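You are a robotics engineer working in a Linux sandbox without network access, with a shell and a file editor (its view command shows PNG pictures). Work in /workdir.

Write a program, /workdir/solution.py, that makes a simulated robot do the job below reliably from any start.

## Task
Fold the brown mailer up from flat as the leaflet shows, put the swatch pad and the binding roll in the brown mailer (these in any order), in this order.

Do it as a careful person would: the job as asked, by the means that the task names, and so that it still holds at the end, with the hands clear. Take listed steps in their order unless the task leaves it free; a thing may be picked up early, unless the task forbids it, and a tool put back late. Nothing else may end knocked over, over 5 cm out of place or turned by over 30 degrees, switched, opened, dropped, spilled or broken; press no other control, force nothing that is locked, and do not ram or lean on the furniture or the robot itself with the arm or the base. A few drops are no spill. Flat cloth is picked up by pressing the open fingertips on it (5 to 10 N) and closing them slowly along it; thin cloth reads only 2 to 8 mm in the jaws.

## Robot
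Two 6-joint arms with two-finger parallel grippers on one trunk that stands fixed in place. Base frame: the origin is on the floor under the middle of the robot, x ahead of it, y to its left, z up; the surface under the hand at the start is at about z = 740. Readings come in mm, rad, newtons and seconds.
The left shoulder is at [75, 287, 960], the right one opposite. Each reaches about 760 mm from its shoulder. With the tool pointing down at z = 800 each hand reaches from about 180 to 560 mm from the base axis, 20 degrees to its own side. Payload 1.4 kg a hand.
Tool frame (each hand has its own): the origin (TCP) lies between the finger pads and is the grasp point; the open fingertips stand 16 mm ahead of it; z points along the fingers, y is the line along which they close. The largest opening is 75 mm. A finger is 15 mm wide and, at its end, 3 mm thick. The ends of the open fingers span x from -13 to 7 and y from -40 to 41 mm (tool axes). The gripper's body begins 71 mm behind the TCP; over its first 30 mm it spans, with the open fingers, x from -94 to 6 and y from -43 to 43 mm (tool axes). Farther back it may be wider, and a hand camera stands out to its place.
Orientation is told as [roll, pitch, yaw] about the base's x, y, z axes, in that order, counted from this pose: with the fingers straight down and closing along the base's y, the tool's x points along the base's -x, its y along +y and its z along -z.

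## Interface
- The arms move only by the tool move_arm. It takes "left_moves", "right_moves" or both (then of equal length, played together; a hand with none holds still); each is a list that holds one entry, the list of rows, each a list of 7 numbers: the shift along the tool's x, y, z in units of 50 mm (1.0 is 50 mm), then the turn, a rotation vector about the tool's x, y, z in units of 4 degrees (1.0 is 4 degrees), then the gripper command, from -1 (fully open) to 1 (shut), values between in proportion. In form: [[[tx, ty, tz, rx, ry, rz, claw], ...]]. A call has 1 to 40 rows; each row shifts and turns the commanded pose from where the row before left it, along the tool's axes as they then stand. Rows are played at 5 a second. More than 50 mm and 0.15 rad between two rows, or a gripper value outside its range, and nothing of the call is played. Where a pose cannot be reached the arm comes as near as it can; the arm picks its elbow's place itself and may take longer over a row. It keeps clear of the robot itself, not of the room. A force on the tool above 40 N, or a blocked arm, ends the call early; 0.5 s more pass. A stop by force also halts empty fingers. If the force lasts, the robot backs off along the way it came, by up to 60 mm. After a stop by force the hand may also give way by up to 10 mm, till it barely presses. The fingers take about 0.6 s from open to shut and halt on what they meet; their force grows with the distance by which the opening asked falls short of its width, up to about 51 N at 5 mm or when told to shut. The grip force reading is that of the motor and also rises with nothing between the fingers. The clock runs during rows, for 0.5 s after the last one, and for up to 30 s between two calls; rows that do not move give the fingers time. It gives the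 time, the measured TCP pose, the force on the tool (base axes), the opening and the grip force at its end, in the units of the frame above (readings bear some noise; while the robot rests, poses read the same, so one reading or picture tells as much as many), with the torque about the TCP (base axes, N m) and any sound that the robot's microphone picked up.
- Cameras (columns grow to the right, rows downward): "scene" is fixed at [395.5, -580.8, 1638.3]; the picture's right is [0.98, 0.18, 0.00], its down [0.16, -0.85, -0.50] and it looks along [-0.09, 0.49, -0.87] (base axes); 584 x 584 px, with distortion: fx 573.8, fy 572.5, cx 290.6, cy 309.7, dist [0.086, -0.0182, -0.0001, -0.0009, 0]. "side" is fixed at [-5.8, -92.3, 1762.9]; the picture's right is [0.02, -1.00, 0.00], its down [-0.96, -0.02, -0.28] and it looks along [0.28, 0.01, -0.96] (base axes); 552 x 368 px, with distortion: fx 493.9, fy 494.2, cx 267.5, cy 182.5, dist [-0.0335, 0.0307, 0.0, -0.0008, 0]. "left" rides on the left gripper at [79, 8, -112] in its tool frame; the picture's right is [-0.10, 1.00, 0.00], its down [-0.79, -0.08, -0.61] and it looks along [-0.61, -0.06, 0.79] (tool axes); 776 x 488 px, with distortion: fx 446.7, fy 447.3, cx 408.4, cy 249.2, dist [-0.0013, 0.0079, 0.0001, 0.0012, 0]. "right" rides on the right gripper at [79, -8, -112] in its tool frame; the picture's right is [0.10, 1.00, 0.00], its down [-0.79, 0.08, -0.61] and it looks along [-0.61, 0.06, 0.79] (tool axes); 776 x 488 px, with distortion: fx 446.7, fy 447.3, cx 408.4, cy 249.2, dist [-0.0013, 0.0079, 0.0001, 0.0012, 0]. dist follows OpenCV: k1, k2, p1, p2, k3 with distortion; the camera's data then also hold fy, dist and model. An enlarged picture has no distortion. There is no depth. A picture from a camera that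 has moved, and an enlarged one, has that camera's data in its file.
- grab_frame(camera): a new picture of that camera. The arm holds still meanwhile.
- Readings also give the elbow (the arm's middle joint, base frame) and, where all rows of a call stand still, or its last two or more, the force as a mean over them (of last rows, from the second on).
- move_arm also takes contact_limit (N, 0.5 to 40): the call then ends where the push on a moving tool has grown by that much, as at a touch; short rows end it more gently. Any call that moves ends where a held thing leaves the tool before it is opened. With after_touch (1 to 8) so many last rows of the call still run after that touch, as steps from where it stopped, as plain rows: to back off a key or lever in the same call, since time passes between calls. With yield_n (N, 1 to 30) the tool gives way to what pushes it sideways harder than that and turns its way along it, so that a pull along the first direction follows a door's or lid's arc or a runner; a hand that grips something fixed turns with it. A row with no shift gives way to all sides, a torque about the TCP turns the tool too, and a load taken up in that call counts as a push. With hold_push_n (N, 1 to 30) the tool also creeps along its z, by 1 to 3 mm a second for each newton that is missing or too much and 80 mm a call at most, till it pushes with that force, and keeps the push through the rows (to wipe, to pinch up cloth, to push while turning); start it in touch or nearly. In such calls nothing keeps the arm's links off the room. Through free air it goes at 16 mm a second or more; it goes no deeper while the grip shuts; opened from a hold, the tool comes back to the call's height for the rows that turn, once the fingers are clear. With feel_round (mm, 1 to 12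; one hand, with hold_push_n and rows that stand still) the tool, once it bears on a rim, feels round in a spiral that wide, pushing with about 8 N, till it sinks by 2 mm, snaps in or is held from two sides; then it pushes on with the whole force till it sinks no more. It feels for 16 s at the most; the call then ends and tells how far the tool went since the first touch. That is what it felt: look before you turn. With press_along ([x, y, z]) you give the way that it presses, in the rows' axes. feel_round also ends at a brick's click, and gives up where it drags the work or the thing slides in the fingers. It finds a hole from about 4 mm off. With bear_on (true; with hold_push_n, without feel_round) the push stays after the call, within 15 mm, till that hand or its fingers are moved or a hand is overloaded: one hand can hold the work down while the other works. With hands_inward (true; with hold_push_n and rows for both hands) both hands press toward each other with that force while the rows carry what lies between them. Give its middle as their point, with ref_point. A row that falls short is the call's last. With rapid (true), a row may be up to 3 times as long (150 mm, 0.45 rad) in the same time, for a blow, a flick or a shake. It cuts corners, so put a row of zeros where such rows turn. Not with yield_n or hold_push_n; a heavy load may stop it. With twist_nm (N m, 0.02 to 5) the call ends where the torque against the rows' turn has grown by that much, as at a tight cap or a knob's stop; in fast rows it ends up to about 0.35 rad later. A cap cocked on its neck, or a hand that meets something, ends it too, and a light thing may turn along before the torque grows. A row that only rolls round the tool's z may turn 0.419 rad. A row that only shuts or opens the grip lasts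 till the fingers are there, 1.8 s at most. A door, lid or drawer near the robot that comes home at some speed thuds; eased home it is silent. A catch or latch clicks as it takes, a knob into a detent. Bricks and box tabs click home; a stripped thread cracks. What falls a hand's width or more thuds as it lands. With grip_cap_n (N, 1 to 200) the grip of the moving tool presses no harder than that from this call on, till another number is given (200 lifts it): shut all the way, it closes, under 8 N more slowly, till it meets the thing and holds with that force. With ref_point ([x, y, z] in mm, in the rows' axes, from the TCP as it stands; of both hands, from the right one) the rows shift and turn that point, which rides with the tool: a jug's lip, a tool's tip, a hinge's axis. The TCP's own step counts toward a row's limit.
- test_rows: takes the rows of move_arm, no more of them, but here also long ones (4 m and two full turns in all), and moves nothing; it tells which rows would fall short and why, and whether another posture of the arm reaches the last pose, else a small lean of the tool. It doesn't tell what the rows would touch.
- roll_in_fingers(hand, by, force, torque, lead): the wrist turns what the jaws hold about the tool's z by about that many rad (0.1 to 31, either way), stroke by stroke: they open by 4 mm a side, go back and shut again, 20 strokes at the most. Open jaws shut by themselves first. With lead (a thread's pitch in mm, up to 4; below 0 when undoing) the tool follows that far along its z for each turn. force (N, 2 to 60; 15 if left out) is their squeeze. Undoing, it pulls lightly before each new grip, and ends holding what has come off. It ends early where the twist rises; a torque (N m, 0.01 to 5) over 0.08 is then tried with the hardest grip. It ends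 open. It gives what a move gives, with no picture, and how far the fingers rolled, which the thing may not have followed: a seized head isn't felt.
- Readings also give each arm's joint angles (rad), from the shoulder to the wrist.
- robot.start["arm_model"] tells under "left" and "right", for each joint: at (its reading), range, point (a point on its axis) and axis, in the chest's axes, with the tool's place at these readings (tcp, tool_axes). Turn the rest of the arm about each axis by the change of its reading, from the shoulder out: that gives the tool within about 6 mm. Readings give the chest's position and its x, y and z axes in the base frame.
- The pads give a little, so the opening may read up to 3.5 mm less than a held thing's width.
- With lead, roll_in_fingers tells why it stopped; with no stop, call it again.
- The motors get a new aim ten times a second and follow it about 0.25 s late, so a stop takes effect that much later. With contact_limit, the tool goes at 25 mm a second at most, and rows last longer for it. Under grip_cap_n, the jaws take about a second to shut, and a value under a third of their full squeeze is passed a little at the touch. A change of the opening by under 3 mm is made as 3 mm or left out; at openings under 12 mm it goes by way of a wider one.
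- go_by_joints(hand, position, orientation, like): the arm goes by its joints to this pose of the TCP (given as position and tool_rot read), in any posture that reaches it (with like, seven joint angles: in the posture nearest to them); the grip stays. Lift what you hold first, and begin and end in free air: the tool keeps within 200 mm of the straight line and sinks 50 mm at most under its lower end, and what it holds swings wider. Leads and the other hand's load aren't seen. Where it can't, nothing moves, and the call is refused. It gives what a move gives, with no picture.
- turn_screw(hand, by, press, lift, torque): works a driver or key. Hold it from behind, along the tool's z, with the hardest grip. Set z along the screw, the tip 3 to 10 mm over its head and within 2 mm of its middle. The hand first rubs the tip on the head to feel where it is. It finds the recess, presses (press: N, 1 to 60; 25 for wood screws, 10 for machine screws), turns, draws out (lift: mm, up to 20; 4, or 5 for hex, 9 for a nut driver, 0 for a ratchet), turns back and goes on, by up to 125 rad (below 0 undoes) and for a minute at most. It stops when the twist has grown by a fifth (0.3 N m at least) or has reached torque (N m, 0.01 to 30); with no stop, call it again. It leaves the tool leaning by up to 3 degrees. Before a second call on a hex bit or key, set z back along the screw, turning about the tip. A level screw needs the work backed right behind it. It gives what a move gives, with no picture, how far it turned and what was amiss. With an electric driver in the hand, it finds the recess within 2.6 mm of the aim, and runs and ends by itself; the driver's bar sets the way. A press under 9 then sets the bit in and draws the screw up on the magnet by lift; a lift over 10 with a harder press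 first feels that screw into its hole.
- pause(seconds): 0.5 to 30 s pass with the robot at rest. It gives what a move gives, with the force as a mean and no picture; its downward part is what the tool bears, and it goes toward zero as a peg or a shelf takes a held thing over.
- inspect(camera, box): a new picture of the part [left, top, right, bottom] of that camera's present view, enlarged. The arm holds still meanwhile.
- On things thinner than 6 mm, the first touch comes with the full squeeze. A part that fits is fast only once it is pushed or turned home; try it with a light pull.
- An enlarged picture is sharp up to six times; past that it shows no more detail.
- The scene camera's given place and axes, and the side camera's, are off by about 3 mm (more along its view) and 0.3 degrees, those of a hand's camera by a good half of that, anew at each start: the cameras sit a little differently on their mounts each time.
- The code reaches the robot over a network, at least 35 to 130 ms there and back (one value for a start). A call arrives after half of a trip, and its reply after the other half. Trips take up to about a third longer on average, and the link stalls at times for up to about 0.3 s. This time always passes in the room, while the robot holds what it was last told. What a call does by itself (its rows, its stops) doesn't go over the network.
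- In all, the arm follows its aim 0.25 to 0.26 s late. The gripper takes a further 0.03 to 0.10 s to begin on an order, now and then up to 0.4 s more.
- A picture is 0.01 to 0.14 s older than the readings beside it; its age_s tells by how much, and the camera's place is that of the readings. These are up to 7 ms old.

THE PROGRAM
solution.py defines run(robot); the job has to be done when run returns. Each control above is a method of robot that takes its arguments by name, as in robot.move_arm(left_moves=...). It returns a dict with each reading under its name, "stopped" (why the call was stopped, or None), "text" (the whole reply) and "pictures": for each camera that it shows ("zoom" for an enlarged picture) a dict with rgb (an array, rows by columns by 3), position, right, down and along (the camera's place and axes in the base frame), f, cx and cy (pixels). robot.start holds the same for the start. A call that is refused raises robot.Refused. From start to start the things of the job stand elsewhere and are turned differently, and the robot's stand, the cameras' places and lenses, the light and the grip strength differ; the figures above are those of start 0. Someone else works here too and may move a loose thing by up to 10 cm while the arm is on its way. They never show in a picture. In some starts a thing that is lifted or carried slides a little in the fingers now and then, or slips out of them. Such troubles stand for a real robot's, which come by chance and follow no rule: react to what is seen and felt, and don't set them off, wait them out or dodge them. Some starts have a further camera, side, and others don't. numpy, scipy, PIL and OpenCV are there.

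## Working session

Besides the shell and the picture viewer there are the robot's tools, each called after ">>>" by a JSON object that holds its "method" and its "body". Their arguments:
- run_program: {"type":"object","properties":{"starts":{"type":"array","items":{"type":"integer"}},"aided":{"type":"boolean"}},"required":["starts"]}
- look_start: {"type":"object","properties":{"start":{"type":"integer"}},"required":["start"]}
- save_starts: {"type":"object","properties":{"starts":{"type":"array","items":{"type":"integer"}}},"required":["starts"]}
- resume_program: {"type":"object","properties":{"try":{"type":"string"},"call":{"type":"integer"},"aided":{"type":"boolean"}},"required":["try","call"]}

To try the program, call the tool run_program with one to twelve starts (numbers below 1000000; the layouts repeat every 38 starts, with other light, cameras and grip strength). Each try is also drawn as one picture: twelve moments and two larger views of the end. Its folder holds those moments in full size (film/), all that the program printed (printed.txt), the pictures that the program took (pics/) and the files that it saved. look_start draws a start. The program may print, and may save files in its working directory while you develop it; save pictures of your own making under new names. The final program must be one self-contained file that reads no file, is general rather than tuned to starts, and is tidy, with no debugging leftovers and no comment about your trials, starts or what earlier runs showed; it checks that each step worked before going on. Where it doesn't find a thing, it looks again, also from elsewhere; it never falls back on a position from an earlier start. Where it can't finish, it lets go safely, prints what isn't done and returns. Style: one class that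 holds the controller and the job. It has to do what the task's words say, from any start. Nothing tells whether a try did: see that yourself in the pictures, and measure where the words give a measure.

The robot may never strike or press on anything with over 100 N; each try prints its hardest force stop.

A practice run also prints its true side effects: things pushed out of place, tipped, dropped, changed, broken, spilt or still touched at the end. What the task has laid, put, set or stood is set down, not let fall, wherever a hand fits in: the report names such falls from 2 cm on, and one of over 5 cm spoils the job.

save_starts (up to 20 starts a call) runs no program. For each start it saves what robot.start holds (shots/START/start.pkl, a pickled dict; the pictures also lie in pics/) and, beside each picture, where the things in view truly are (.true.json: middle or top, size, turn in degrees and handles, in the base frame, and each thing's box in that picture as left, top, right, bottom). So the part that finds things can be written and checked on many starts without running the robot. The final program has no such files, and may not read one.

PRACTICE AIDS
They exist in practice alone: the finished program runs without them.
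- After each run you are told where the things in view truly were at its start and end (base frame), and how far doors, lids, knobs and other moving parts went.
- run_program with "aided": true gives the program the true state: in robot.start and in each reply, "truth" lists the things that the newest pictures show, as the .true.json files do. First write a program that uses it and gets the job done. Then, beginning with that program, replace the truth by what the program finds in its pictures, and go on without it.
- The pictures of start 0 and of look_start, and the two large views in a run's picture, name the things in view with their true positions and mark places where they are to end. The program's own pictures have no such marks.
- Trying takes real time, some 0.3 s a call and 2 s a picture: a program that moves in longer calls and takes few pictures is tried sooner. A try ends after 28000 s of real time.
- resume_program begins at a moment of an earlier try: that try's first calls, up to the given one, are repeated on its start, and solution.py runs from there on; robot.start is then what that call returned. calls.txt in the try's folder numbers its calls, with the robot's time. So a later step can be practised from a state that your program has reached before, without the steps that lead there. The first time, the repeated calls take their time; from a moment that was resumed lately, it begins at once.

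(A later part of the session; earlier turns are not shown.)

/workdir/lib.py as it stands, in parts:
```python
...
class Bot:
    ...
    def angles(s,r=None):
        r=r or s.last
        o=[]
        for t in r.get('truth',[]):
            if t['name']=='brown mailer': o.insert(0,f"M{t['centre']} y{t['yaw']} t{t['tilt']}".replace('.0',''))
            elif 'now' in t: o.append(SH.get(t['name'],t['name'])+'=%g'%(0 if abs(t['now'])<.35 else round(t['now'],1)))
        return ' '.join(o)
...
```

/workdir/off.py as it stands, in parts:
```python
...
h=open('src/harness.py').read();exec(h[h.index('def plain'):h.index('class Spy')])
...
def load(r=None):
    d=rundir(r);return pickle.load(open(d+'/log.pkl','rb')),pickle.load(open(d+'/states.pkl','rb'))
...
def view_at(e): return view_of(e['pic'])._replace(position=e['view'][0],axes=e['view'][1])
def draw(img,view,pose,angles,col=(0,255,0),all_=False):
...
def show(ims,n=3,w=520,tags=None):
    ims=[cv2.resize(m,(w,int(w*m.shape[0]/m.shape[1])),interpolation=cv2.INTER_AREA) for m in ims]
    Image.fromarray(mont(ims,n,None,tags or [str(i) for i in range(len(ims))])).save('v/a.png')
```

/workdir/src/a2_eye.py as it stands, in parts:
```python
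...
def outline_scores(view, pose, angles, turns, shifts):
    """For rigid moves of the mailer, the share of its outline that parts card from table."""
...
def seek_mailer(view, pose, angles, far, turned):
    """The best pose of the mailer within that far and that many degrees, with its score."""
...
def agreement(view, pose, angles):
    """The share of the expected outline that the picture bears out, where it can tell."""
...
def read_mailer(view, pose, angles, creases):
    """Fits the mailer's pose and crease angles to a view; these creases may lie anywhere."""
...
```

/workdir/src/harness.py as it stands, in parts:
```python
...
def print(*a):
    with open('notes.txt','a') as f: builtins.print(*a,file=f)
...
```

```bash
cd /workdir; cat off.py; cat dry.py; cat t67.py; ls runs | tail -30 | tr '\n' ' '
```

```text
import sys,pickle,glob,time
src=''.join(open('src/'+f).read() for f in('a_head.py','a2_eye.py','a3_room.py','b_arm.py','c_see.py','d_job.py','e_pack.py'));exec(src)
from mont import mont
from PIL import Image
np.set_printoptions(precision=1,suppress=True,linewidth=200)
h=open('src/harness.py').read();exec(h[h.index('def plain'):h.index('class Spy')])
def rundir(r=None):
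    R=str(r).split('_')
    return glob.glob(f'runs/{int(R[0]):03d}_'+('start'+R[1] if R[1:] else '*'))[0] if r else sorted(glob.glob('runs/*'))[-1]
def load(r=None):
    d=rundir(r);return pickle.load(open(d+'/log.pkl','rb')),pickle.load(open(d+'/states.pkl','rb'))
def job(state):
    j=MailerJob.__new__(MailerJob);j.__dict__.update(unplain(plain(state)));return j
def shot_of(e): return e['posture'],view_of(e['pic'])._replace(position=e['mount'][0],axes=e['mount'][1])
def view_at(e): return view_of(e['pic'])._replace(position=e['view'][0],axes=e['view'][1])
def draw(img,view,pose,angles,col=(0,255,0),all_=False):
    img=np.ascontiguousarray(img)
    if all_:
        T,S=placed(pose,angles);P=np.einsum('nij,nj->ni',T[EDGE_PANEL],EDGE_POINT+UP*1.4)+S[EDGE_PANEL]
    else:
        ch,fl=outline(view,pose,angles);P=carried(pose,angles,ch,fl)
    for p in project(view,P):
        if abs(p).max()<3000: cv2.circle(img,(int(p[0]*8),int(p[1]*8)),10,col,-1,cv2.LINE_AA,3)
    return img
def show(ims,n=3,w=520,tags=None):
    ims=[cv2.resize(m,(w,int(w*m.shape[0]/m.shape[1])),interpolation=cv2.INTER_AREA) for m in ims]
    Image.fromarray(mont(ims,n,None,tags or [str(i) for i in range(len(ims))])).save('v/a.png')
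import sys,pickle,inspect
src=''.join(open('src/'+f).read() for f in('a_head.py','a2_eye.py','a3_room.py','b_arm.py','c_see.py','d_job.py','e_pack.py'));exec(src)
import geo
np.set_printoptions(precision=0,suppress=True,linewidth=200)
SHORT={'front':'F','back':'B','lid':'lid','tuck':'tk'}
for s in HANDS:
    for n,k in(('outer','O'),('top','T'),('inner','I'),('front ear','fe'),('back ear','be'),('wing','w')): SHORT[f'{s} {n}']=s[0].upper()+k
def frames():
    f=sys._getframe(1)
    while f: yield type('F',(),{'function':f.f_code.co_name});f=f.f_back
class Fake:
    def __init__(s,start):
        s.start=start;s.P={h:(vec(*start[h+'_position']),Rotation.from_euler('xyz',start[h+'_tool_rot']).as_matrix()@FINGERS_DOWN) for h in HANDS};s.g={h:75 for h in HANDS};s.t=0
    def rep(s):
        r={'stopped':None,'clock':s.t,'text':''}
        for h in HANDS: r.update({h+'_position':s.P[h][0],h+'_tool_rot':Rotation.from_matrix(s.P[h][1]@FINGERS_DOWN).as_euler('xyz'),h+'_grip_width':max(s.g[h],9),h+'_finger_force':10,h+'_wrist_force':(0,0,0)})
        return r
    def move_arm(s,**k):
        for h in HANDS:
            for r in k.get(h+'_moves',[[]])[0]:
                assert np.linalg.norm(r[:3])<=1 and np.linalg.norm(r[3:6])*4<=8.59
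                p,R=s.P[h];s.P[h]=p+R@r[:3]*50,R@spin(vec(*r[3:6])*4);s.g[h]=(1-r[6])*37.5
        s.t+=.7+.2*max(len(v[0]) for n,v in k.items() if 'moves' in n);return s.rep()
    def pause(s,seconds): s.t+=seconds;return s.rep()
class Dry(MailerJob):
    def __init__(s,k,pose):
        super().__init__(Fake(pickle.load(open(f'shots/{k}/start.pkl','rb'))));s.pose=vec(*pose);s.rec=[];s.free=False
    def true_pose(s,h): return s.aim[h] if h in s.aim else super().true_pose(h)
    def look(s,hand,*a,**k):
        s.rec[-1]['look']=hand
    def width(s,h): return max(s.opening[h]+10*(sys._getframe(1).f_code.co_name=='feel_for_rim'),9)
    def find_things(s,*a): pass
    def clear_way(s,*a): pass
    def press_side(s,*a): super().press_side(*a);s.clicks+=2
    def hold(s,*a,**k): s.free=False;super().hold(*a,**k)
    def bend(s,hand,c,least,action,*d):
        action(hand,*d)
    def swing(s,h,st):
        s.free=True;r=super().swing(h,st);s.free=False;return r
    def row(s,h,*a):
        r=super().row(h,*a);fn=[f.function for f in frames() if f.function not in('row','swing','straight','move','travel','<listcomp>','<dictcomp>','<lambda>','<module>')][:2] or ['-']
        s.rec.append(dict(h=h,P={x:s.aim[x] for x in HANDS},g=dict(s.opening),an=dict(s.angles),free=s.free,fn=fn[0]+'<'+fn[-1],pose=s.pose.copy()));return r
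def spheres(j,h,P,g):
    q,m=j.inverse(h,*P);_,_,pts,ax=j.forward(h,q);S=geo.spheres_c(g);J4,el=pts[3],pts[2]
    return np.vstack([P[0]+S[:,:3]@P[1].T,pts[4]+25*ax[4],J4,(2*J4+el)/3,(J4+2*el)/3,el]),np.r_[S[:,3],geo.ARM_R],m
def check(j,tray=None,verbose=True,lim=dict(ik=12,slab=15,hands=15,card=12,board=20,tray=10,wall=20)):
    worst={}
    for r in j.rec:
        h=r['h'];C,rr,m=spheres(j,h,r['P'][h],r['g'][h]);o='left' if h=='right' else 'right';C2,r2,_=spheres(j,o,r['P'][o],r['g'][o])
        box=lambda lo,hi:(np.linalg.norm(np.maximum(np.maximum(vec(*lo)-C,C-vec(*hi)),0),axis=1)-rr).min()
        v=dict(ik=m,slab=(lambda H:np.maximum(H[:,0]-CHEST_FRONT,H[:,2]-CHEST_TOP).min())(r['P'][h][0]+HAND_HULL@r['P'][h][1].T),hands=(np.linalg.norm(C[:,None]-C2,axis=2)-rr[:,None]-r2).min())
        if r['free']:
            L=(C-(r['pose'][0],r['pose'][1],740))@spin((0,0,r['pose'][2]));t,_=geo.tree({SHORT[k]:a for k,a in r['an'].items()});v['card']=min((t.query(L)[0]-rr).min(),(L[:,2]-rr).min())
        if tray is not None:
            d=np.stack([((tray[0]+195+.5*(C[:,2]-740))-C[:,0])*.894,C[:,1]-tray[1]-340,C[:,2]-1010],1);v['board']=(np.where((d>0).any(1),np.linalg.norm(np.maximum(d,0),axis=1),d.max(1))-rr).min()
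            v['tray']=box((tray[0]-140,tray[1]-135,740),(tray[0]+125,tray[1]+118,795));v['wall']=(tray[0]+411-C[:,0]-rr).min();v['door']=box((tray[0]+289,tray[1]+835,0),(2000,2000,2000))
        for k,x in v.items():
            if x<lim.get(k,20): key=(r['fn'],h[0],k);worst[key]=min(worst.get(key,(99,'')),(x,str(((r['P'][h][0]+16*r['P'][h][1][:,2]-(r['pose'][0],r['pose'][1],740))@spin((0,0,r['pose'][2]))).round().astype(int).tolist()).replace(' ','')+'FM'[not r['free']]))
    return worst
if __name__=='__main__':
    for pose in eval(sys.argv[1]):
        j=Dry(30,pose)
        try:
            for h in HANDS: j.travel(h,j.within_reach(h,Step((20,170,190),tool(-75,0,10))))
            j.rec=[]
            for st in j.stages()[2:12]: st()
        except Trouble as e: print(e,j.rec[-1]['fn'])
        print(pose,round(j.robot.t),'; '.join(f'{a} {b} {c} {v[0]:.0f} {v[1]}' for (a,b,c),v in check(j).items()))
import sys;A=sys.argv;sys.argv=['x']
exec(open('dry.py').read().split("if __name__")[0].replace("exec(src)","exec(src.replace('if room < 0 or too_near > 30:','if 0:'))"))
for pose,tray in eval(A[1]):
    j=Dry(30,pose)
    for h in HANDS: j.travel(h,j.within_reach(h,Step((20,170,190),tool(-75,0,10))))
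    j.rec=[]
    for st in j.stages()[2:12]: st()
    w={}
    for (a,b,c),v in check(j,tray,lim=dict(ik=12,slab=0,hands=12,card=-99,board=15,tray=10,wall=10,door=20)).items():
        k=(a.replace('<bend','').replace('follow<',''),b,c);w[k]=min(w.get(k,v),v)
    print(pose,tray,'; '.join(f'{a} {b} {c} {v[0]:.0f} {v[1]}' for (a,b,c),v in w.items()))
100_start0 100_start31 100_start7 101_start0 102_start0 103_start0 104_start0 104_start31 104_start7 105_start7 106_start31 107_start7 108_start31 109_start31 110_start7 111_start7 112_start7 113_start7 114_start0 114_start11 114_start20 114_start31 115_start0 115_start11 115_start20 115_start31 116_start0 117_start20 118_start0 119_start20 
```

```bash
cd /workdir; cat > t90.py <<'EOF'
exec(open('off.py').read())
ims=[];tags=[]
for r in ('115_11','115_31'):
    L,S=load(r)
    for i,e in enumerate(L):
        if 'creases' not in e: continue
        v=view_at(e);f=read_mailer(v,e['pose'],e['angles'],e['creases']);a=agreement(*f[:3])
        if a<0.62:
            t=agreement(v,e['tpose'],e['tangles']) if e['tpose'] is not None else -1
            print(r,i,e['cam'],e['creases'],e['k'],f'a{a:.2f} true{t:.2f} n{len(f.edges.chosen)}',[round(f.angles[c]) for c in e['creases']],[round(e['tangles'][c]) for c in e['creases']])
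            ims.append(draw(e['pic']['rgb'].copy(),*f[:3]));tags.append(f'{r} {i}')
show(ims[:9],3,480,tags[:9])
EOF
python3 t90.py
```

```text
115_11 27 left () {'far': 120} a0.42 true0.96 n36 [] []
115_11 40 left ('back',) {'locate': False} a0.40 true0.35 n0 [63] [62]
115_11 43 right ('front',) {'far': 120} a0.15 true1.00 n13 [84] [25]
115_11 44 right ('right back ear',) {} a0.29 true0.94 n13 [-32] [-23]
115_11 45 right ('right back ear',) {'locate': False} a0.21 true0.92 n9 [-6] [-23]
115_11 49 right ('right back ear',) {} a0.30 true0.92 n12 [-16] [-23]
115_11 50 right ('right back ear',) {'locate': False} a0.23 true0.91 n6 [-1] [-23]
115_31 37 left ('back',) {'locate': False} a0.14 true0.44 n1 [61] [62]
115_31 38 left ('back',) {} a0.25 true0.96 n25 [110] [138]
```

View /workdir/v/a.png

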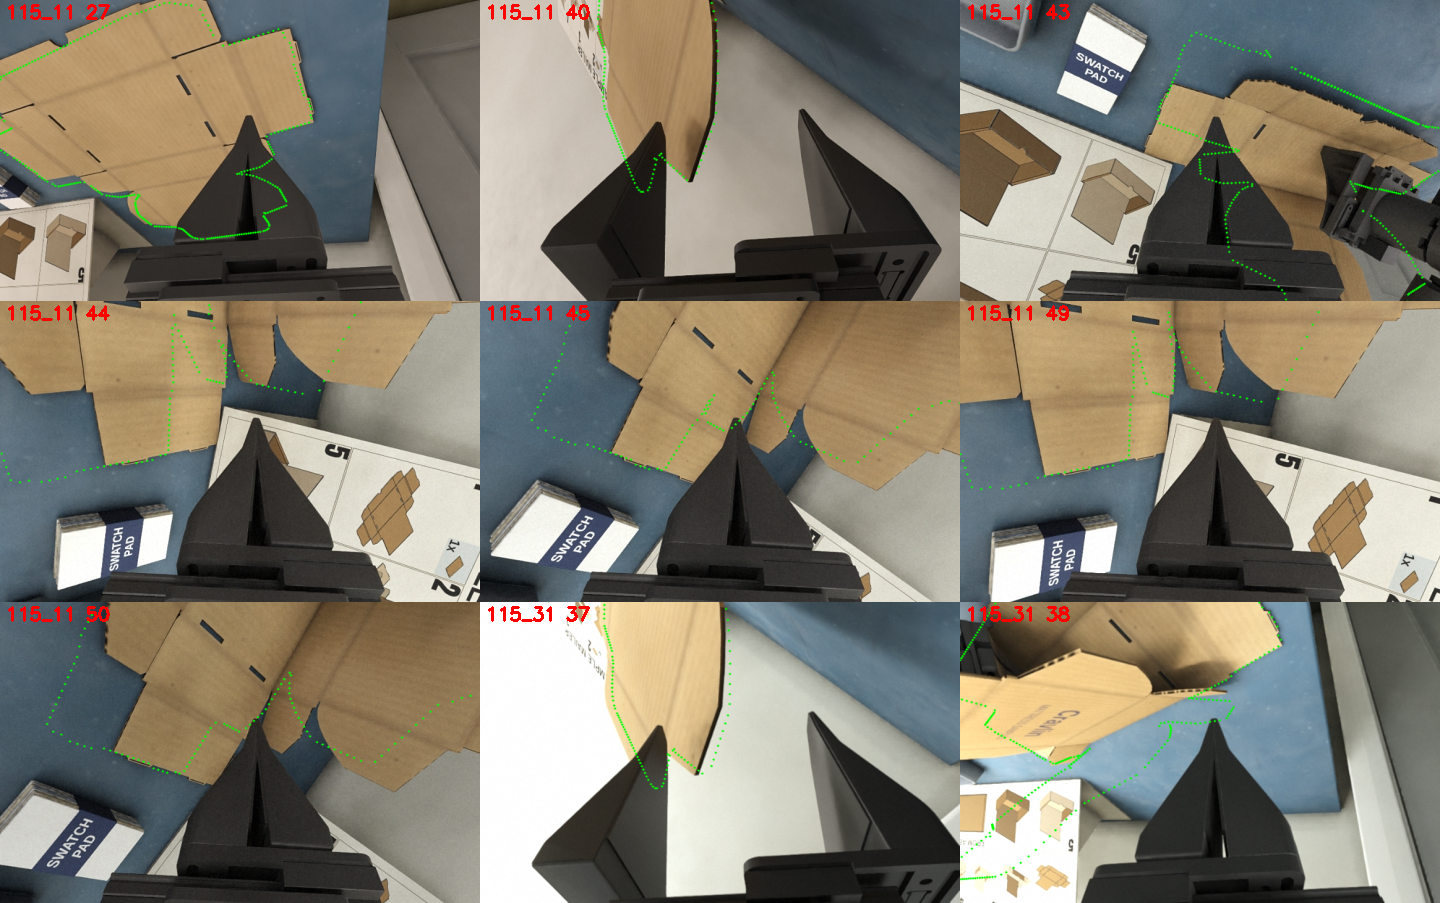

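```bash
cd /workdir; cat > t91.py <<'EOF'
exec(open('off.py').read())
L,S=load('115_11')
for i in (27,43,44,45):
    e=L[i];v=view_at(e)
    for an in (e['angles'],{**e['angles'],**dict.fromkeys(e['creases'],20)},e['tangles']):
        t=time.time();p,s=seek_mailer(v,e['pose'],an,120,30);f=read_mailer(v,p,an,e['creases'])
        print(i,'from',e['pose']-e['tpose'],'seek',p-e['tpose'],f'{s:.2f}','true score %.2f'%outline_scores(v,e['tpose'],an,np.eye(3)[None],np.zeros((1,3)))[0],'fit',f.pose-e['tpose'],f'a{agreement(*f[:3]):.2f} n{len(f.edges.chosen)}',[round(f.angles[c]) for c in e['creases']],f'{time.time()-t:.1f}s')
EOF
python3 t91.py; grep -n -A12 "look27" runs/115_start11/notes.txt | cut -c1-140 | head -20
```

```text
27 from [22.8 -6.1  6. ] seek [ 2.8 -0.1 -0. ] 0.50 true score 0.46 fit [1.  1.6 0.1] a0.98 n170 [] 0.9s
27 from [22.8 -6.1  6. ] seek [ 2.8 -0.1 -0. ] 0.50 true score 0.46 fit [1.  1.6 0.1] a0.98 n170 [] 0.7s
27 from [22.8 -6.1  6. ] seek [ 2.8 -0.1 -0. ] 0.49 true score 0.47 fit [0.9 1.5 0. ] a0.97 n170 [] 0.8s
43 from [-59.1 -13.5  -0.5] seek [-42.1  -5.5   1.5] 0.17 true score -0.05 fit [-43.   -8.    0.1] a0.70 n85 [101] 2.1s
43 from [-59.1 -13.5  -0.5] seek [2.9 0.5 0.5] 0.22 true score 0.18 fit [-0.3 -0.2 -0.1] a0.72 n96 [25] 2.0s
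43 from [-59.1 -13.5  -0.5] seek [-3.1  0.5  0.5] 0.34 true score 0.33 fit [-0.4  0.3 -0.1] a0.98 n125 [24] 2.1s
44 from [-59.1 -13.5  -0.5] seek [-3.1 -2.5  0.5] 0.20 true score 0.16 fit [-1.6 -0.1  0.2] a0.82 n80 [-21] 1.9s
44 from [-59.1 -13.5  -0.5] seek [18.9  0.5 -4.5] 0.11 true score 0.07 fit [18.   1.5 -4.1] a0.63 n16 [-9] 1.9s
44 from [-59.1 -13.5  -0.5] seek [ 5.9  0.5 -2.5] 0.23 true score 0.22 fit [ 0.3  0.3 -0.2] a0.94 n91 [-22] 2.1s
45 from [-59.  -13.4  -0.5] seek [-9.  -8.4  1.5] 0.08 true score 0.06 fit [-1.9 -1.1  0.3] a0.73 n64 [-21] 1.9s
45 from [-59.  -13.4  -0.5] seek [14.  -2.4 -4.5] 0.09 true score 0.06 fit [11.5 -0.9 -3.4] a0.70 n29 [-16] 2.0s
45 from [-59.  -13.4  -0.5] seek [-3.  -5.4 -0.5] 0.19 true score 0.18 fit [ 1.  -0.4 -0.2] a0.91 n80 [-22] 2.1s
22:[144] look27 n170 a0.98 : l(-72,203,150) e(0,1,0) F(1,0,1) g0/35   
23-[144] pose [395.2 222.7   4.6] 7.5 goal [417.  215.   10.5] 1.8: l(-72,203,150) e(0,1,0) F(1,0,1) g0/35   
24-[144] drag [417.  215.   10.5] [(array([-35. , 132. ,   3.8]), -26), (array([-35., 132.,   5.]), -26)]: l(-72,203,150) e(0,1,0) F(1,0,1) 
25-[176] slid: l(-37,137,5) e(-2,5,0) F(-2,3,10) g0/35  M[-8  2 -2] 
26-[178] slid: l(-36,136,5) e(-1,4,0) F(-3,4,12) g0/36  M[-5  1 -2] 
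27-[179] slid: l(-36,135,5) e(-1,3,1) F(-2,4,13) g0/35  M[-3  0 -1] 
28-[183] look28 n181 a0.98 : l(-73,218,147) e(-1,0,-3) F(1,0,0) g0/36   
29-[183] pose [414.6 214.9   9.4] 2.0 goal [417.  215.   10.5] 1.7: l(-73,218,147) e(-1,0,-3) F(1,0,0) g0/36   
30-== stage 2 at 182.7
31-[199] look29 n70 a0.94 : l(-86,65,88) e(0,2,2) F(1,1,1) g75/0   
32-[202] down 2 [-53.1  69.4   5.2]: l(-90,69,7) e(-1,4,1) F(-1,0,26) g75/0   
33-[205] probe2.5 [-55.3  71.7   4.8]: l(-84,72,6) e(2,7,0) F(-1,1,27) g58/0   
34-[207] probe1.3 [-54.8  71.7   4.9]: l(-84,72,5) e(2,7,0) F(-2,-1,26) g58/0  M[-2 -2  0] 
```

```bash
cd /workdir; cat runs/10[4-9]_*/notes.txt runs/11[0-5]_*/notes.txt | grep -E "look[0-9]+ n" | sed -E 's/ e\([^)]*\)//; s/F\([^)]*\) g[0-9/]* //' | awk '{a=substr($4,2)+0; if (a<0.72) print}' | cut -c1-110 | head -50; cat runs/10[4-9]_*/notes.txt runs/11[0-5]_*/notes.txt | grep -cE "look[0-9]+ n"
```

```text
[94] look25 n63 a0.65 : l(-64,225,151)  M[ -1 -16   0] 
[198] look35 n0 a0.60 back:62/61: l(144,152,128) back=61 Lw=2 lid=1  
[240] look36 n45 a0.63 back:91/87: l(0,209,150) Rbe=-15 back=87 Lbe=-15 lid=0  
[203] look37 n95 a0.68 back:3/4: l(-50,223,150)  M[-8 -1  1] 
[256] look41 n0 a0.61 back:63/61: l(145,151,131) back=61 Lw=2 lid=1  
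[556] look56 n48 a0.65 Li:-1/-1: l(-14,212,56)   
[575] look59 n55 a0.68 Li:17/8: l(-15,210,54) Lt=9 Li=8  
[599] look62 n56 a0.65 Li:22/9: l(-14,207,56) Lo=0 Lt=12 Li=9  
[618] look63 n11 a0.24 Lo:69/40: l(-16,203,120) Lo=40 Lt=21 Li=10  
[862] look77 n146 a0.66 : l(-75,218,149)  M[ 2 14  0] 
[590] look1 n144 a0.65 Lo:37/33: l(-68,221,152) Lo=33 Lt=30 Li=4  
[373] look43 n0 a0.42 back:60/58: l(145,152,130) Lw=2 back=58 lid=1 M[-5  2  3] H(0,1,9) 
[417] look44 n44 a0.45 back:92/85: l(13,211,152) Lbe=-10 back=85 Rbe=-10 M[-5  2  2] H(0,1,10) 
[356] look42 n0 a0.57 back:60/58: l(144,150,129) back=58 Lw=2 lid=1 M[-6  2  3] H(0,1,10) 
[400] look43 n47 a0.39 back:85/83: l(8,209,150) back=83 Lbe=-1 Rbe=-1 lid=0 M[-8  3  2] 
[234] look33 n0 a0.38 back:62/61: l(144,150,127) back=61 Lw=2 lid=1  
[276] look34 n54 a0.66 back:92/88: l(1,214,150) Rbe=-16 back=88 Lbe=-16 lid=0  
[504] look40 n0 a0.40 back:63/62: l(128,143,101) Lw=2 back=62 lid=1  
[622] look43 n13 a0.15 front:84/25: r(-71,219,150) front=25 M[61  3  1] 
[630] look44 n13 a0.29 Rbe:-32/-23: r(46,159,134)  M[61  3  0] 
[665] look45 n9 a0.21 Rbe:-6/-23: r(-1,156,117)  M[60  3  0] 
[670] look46 n81 a0.64 : r(-86,223,151)  M[48  0  0] 
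[683] look48 n76 a0.68 Rbe:37/-23: r(-70,220,150)  M[47 -1  0] 
[688] look49 n12 a0.30 Rbe:-16/-23: r(46,159,134)  M[47 -1  0] 
[724] look50 n6 a0.23 Rbe:-1/-23: r(-2,158,116)  M[47 -1  0] 
[728] look51 n77 a0.71 : r(-69,219,149)  M[47 -1  0] 
[742] look53 n74 a0.70 Rbe:40/-23: r(-67,219,150)  M[47 -1  0] 
[215] look32 n31 a0.63 : l(-91,60,84)  M[-1 -4  0] 
[259] look34 n26 a0.59 : l(-89,62,83)  M[-1 -3  0] 
[524] look37 n1 a0.14 back:61/62: l(126,147,106) back=62 Lw=2 lid=1  
[568] look38 n25 a0.25 back:110/138: l(-2,212,149) Rbe=-16 back=138 Lbe=-16 lid=3  
[802] look49 n56 a0.70 Lbe:82/86: l(-25,167,86) Lbe=86  
260
```

```bash
cd /workdir; cat > t92.py <<'EOF'
exec(open('off.py').read())
for r in ('104_7','115_31','104_31','104_0','108_31','110_7'):
    try: L,S=load(r)
    except Exception as x: print(r,x);continue
    out=[]
    for i,e in enumerate(L):
        if e.get('k',{}).get('far')!=120 or e['tangles'].get('back',0)<45 or e['tpose'] is None: continue
        v=view_at(e);h=e['cam'];o=f'{i}{h[0]}'
        for c in ('back','front',f'{h} back ear',f'{h} front ear'):
            for prior in ((None,) if 'ear' not in c else (90,-15)):
                an=dict(e['angles']) if prior is None else {**e['angles'],c:prior}
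                f=read_mailer(v,e['pose'],an,(c,));o+=f" {c[0] if 'ear' not in c else c.split()[1][0]+'e'}{f.angles[c]:.0f}"
            o+=f"/{e['tangles'].get(c,0):.0f}"
        out.append(o)
    print(r,*out,sep='\n  ')
EOF
python3 t92.py
```

```text
104_7
  43r b92/88 f17/18 be91 be46/-21 fe0 fe0/0
  44r b90/88 f85/82 be97 be97/-21 fe-2 fe-2/-1
  47r b86/79 f108/82 be91 be91/91 fe91 fe-2/-1
  48r b86/79 f72/76 be94 be88/91 fe94 fe94/91
  49l b80/79 f76/76 be-20 be-21/-20 fe85 fe1/-1
  52l b78/78 f76/76 be88 be88/93 fe88 fe1/-1
  53l b78/78 f76/76 be88 be88/93 fe94 fe94/91
  54l b77/78 f83/83 be91 be91/93 fe91 fe91/91
  57l b78/78 f81/83 be88 be88/93 fe88 fe88/91
  60l b78/78 f81/83 be88 be88/93 fe88 fe88/91
  64l b83/88 f86/88 be79 be79/90 fe82 fe82/90
  69r b88/88 f91/88 be88 be85/90 fe85 fe85/91
  72r b88/88 f87/88 be88 be88/90 fe88 fe88/90
  76r b90/89 f92/89 be88 be85/90 fe85 fe85/90
  77l b102/90 f110/89 be69 be69/90 fe62 fe56/90
  78r b90/90 f92/89 be88 be88/90 fe88 fe85/90
115_31
  39r b90/87 f21/21 be109 be34/-16 fe0 fe0/0
  40r b92/87 f19/20 be28 be-17/-16 fe0 fe0/0
  41r b92/87 f19/20 be4 be-14/-16 fe0 fe0/0
  42r b90/87 f88/73 be31 be4/-16 fe-2 fe-2/0
  45r b85/83 f72/73 be88 be88/86 fe79 fe1/0
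  46r b83/83 f68/69 be85 be25/86 fe97 fe97/88
  47l b82/83 f72/69 be-37 be-37/-16 fe94 fe-2/0
  50l b79/82 f74/69 be28 be28/86 fe97 fe97/0
  51l b77/82 f74/68 be82 be31/86 fe97 fe97/87
  52l b81/82 f73/74 be31 be31/86 fe94 fe94/87
  53l b82/82 f71/74 be28 be28/86 fe94 fe94/87
  54l b82/82 f71/74 be31 be31/86 fe94 fe94/87
  55l b82/82 f71/74 be100 be28/86 fe94 fe94/87
104_31
  37r b92/87 f19/20 be37 be37/-15 fe0 fe0/0
  38r b92/87 f19/20 be91 be40/-15 fe0 fe0/0
  39r b92/87 f19/20 be97 be40/-15 fe1 fe0/0
  40r b92/86 f19/20 be97 be40/-15 fe1 fe0/0
  41r b90/86 f19/20 be40 be40/-15 fe1 fe0/0
  42r b90/85 f19/20 be97 be40/-15 fe1 fe1/0
  43r b90/85 f19/20 be40 be37/-15 fe0 fe0/0
  44r b90/84 f19/20 be97 be40/-15 fe1 fe1/0
104_0
108_31 [Errno 2] No such file or directory: 'runs/108_start31/states.pkl'
110_7 [Errno 2] No such file or directory: 'runs/110_start7/states.pkl'
```

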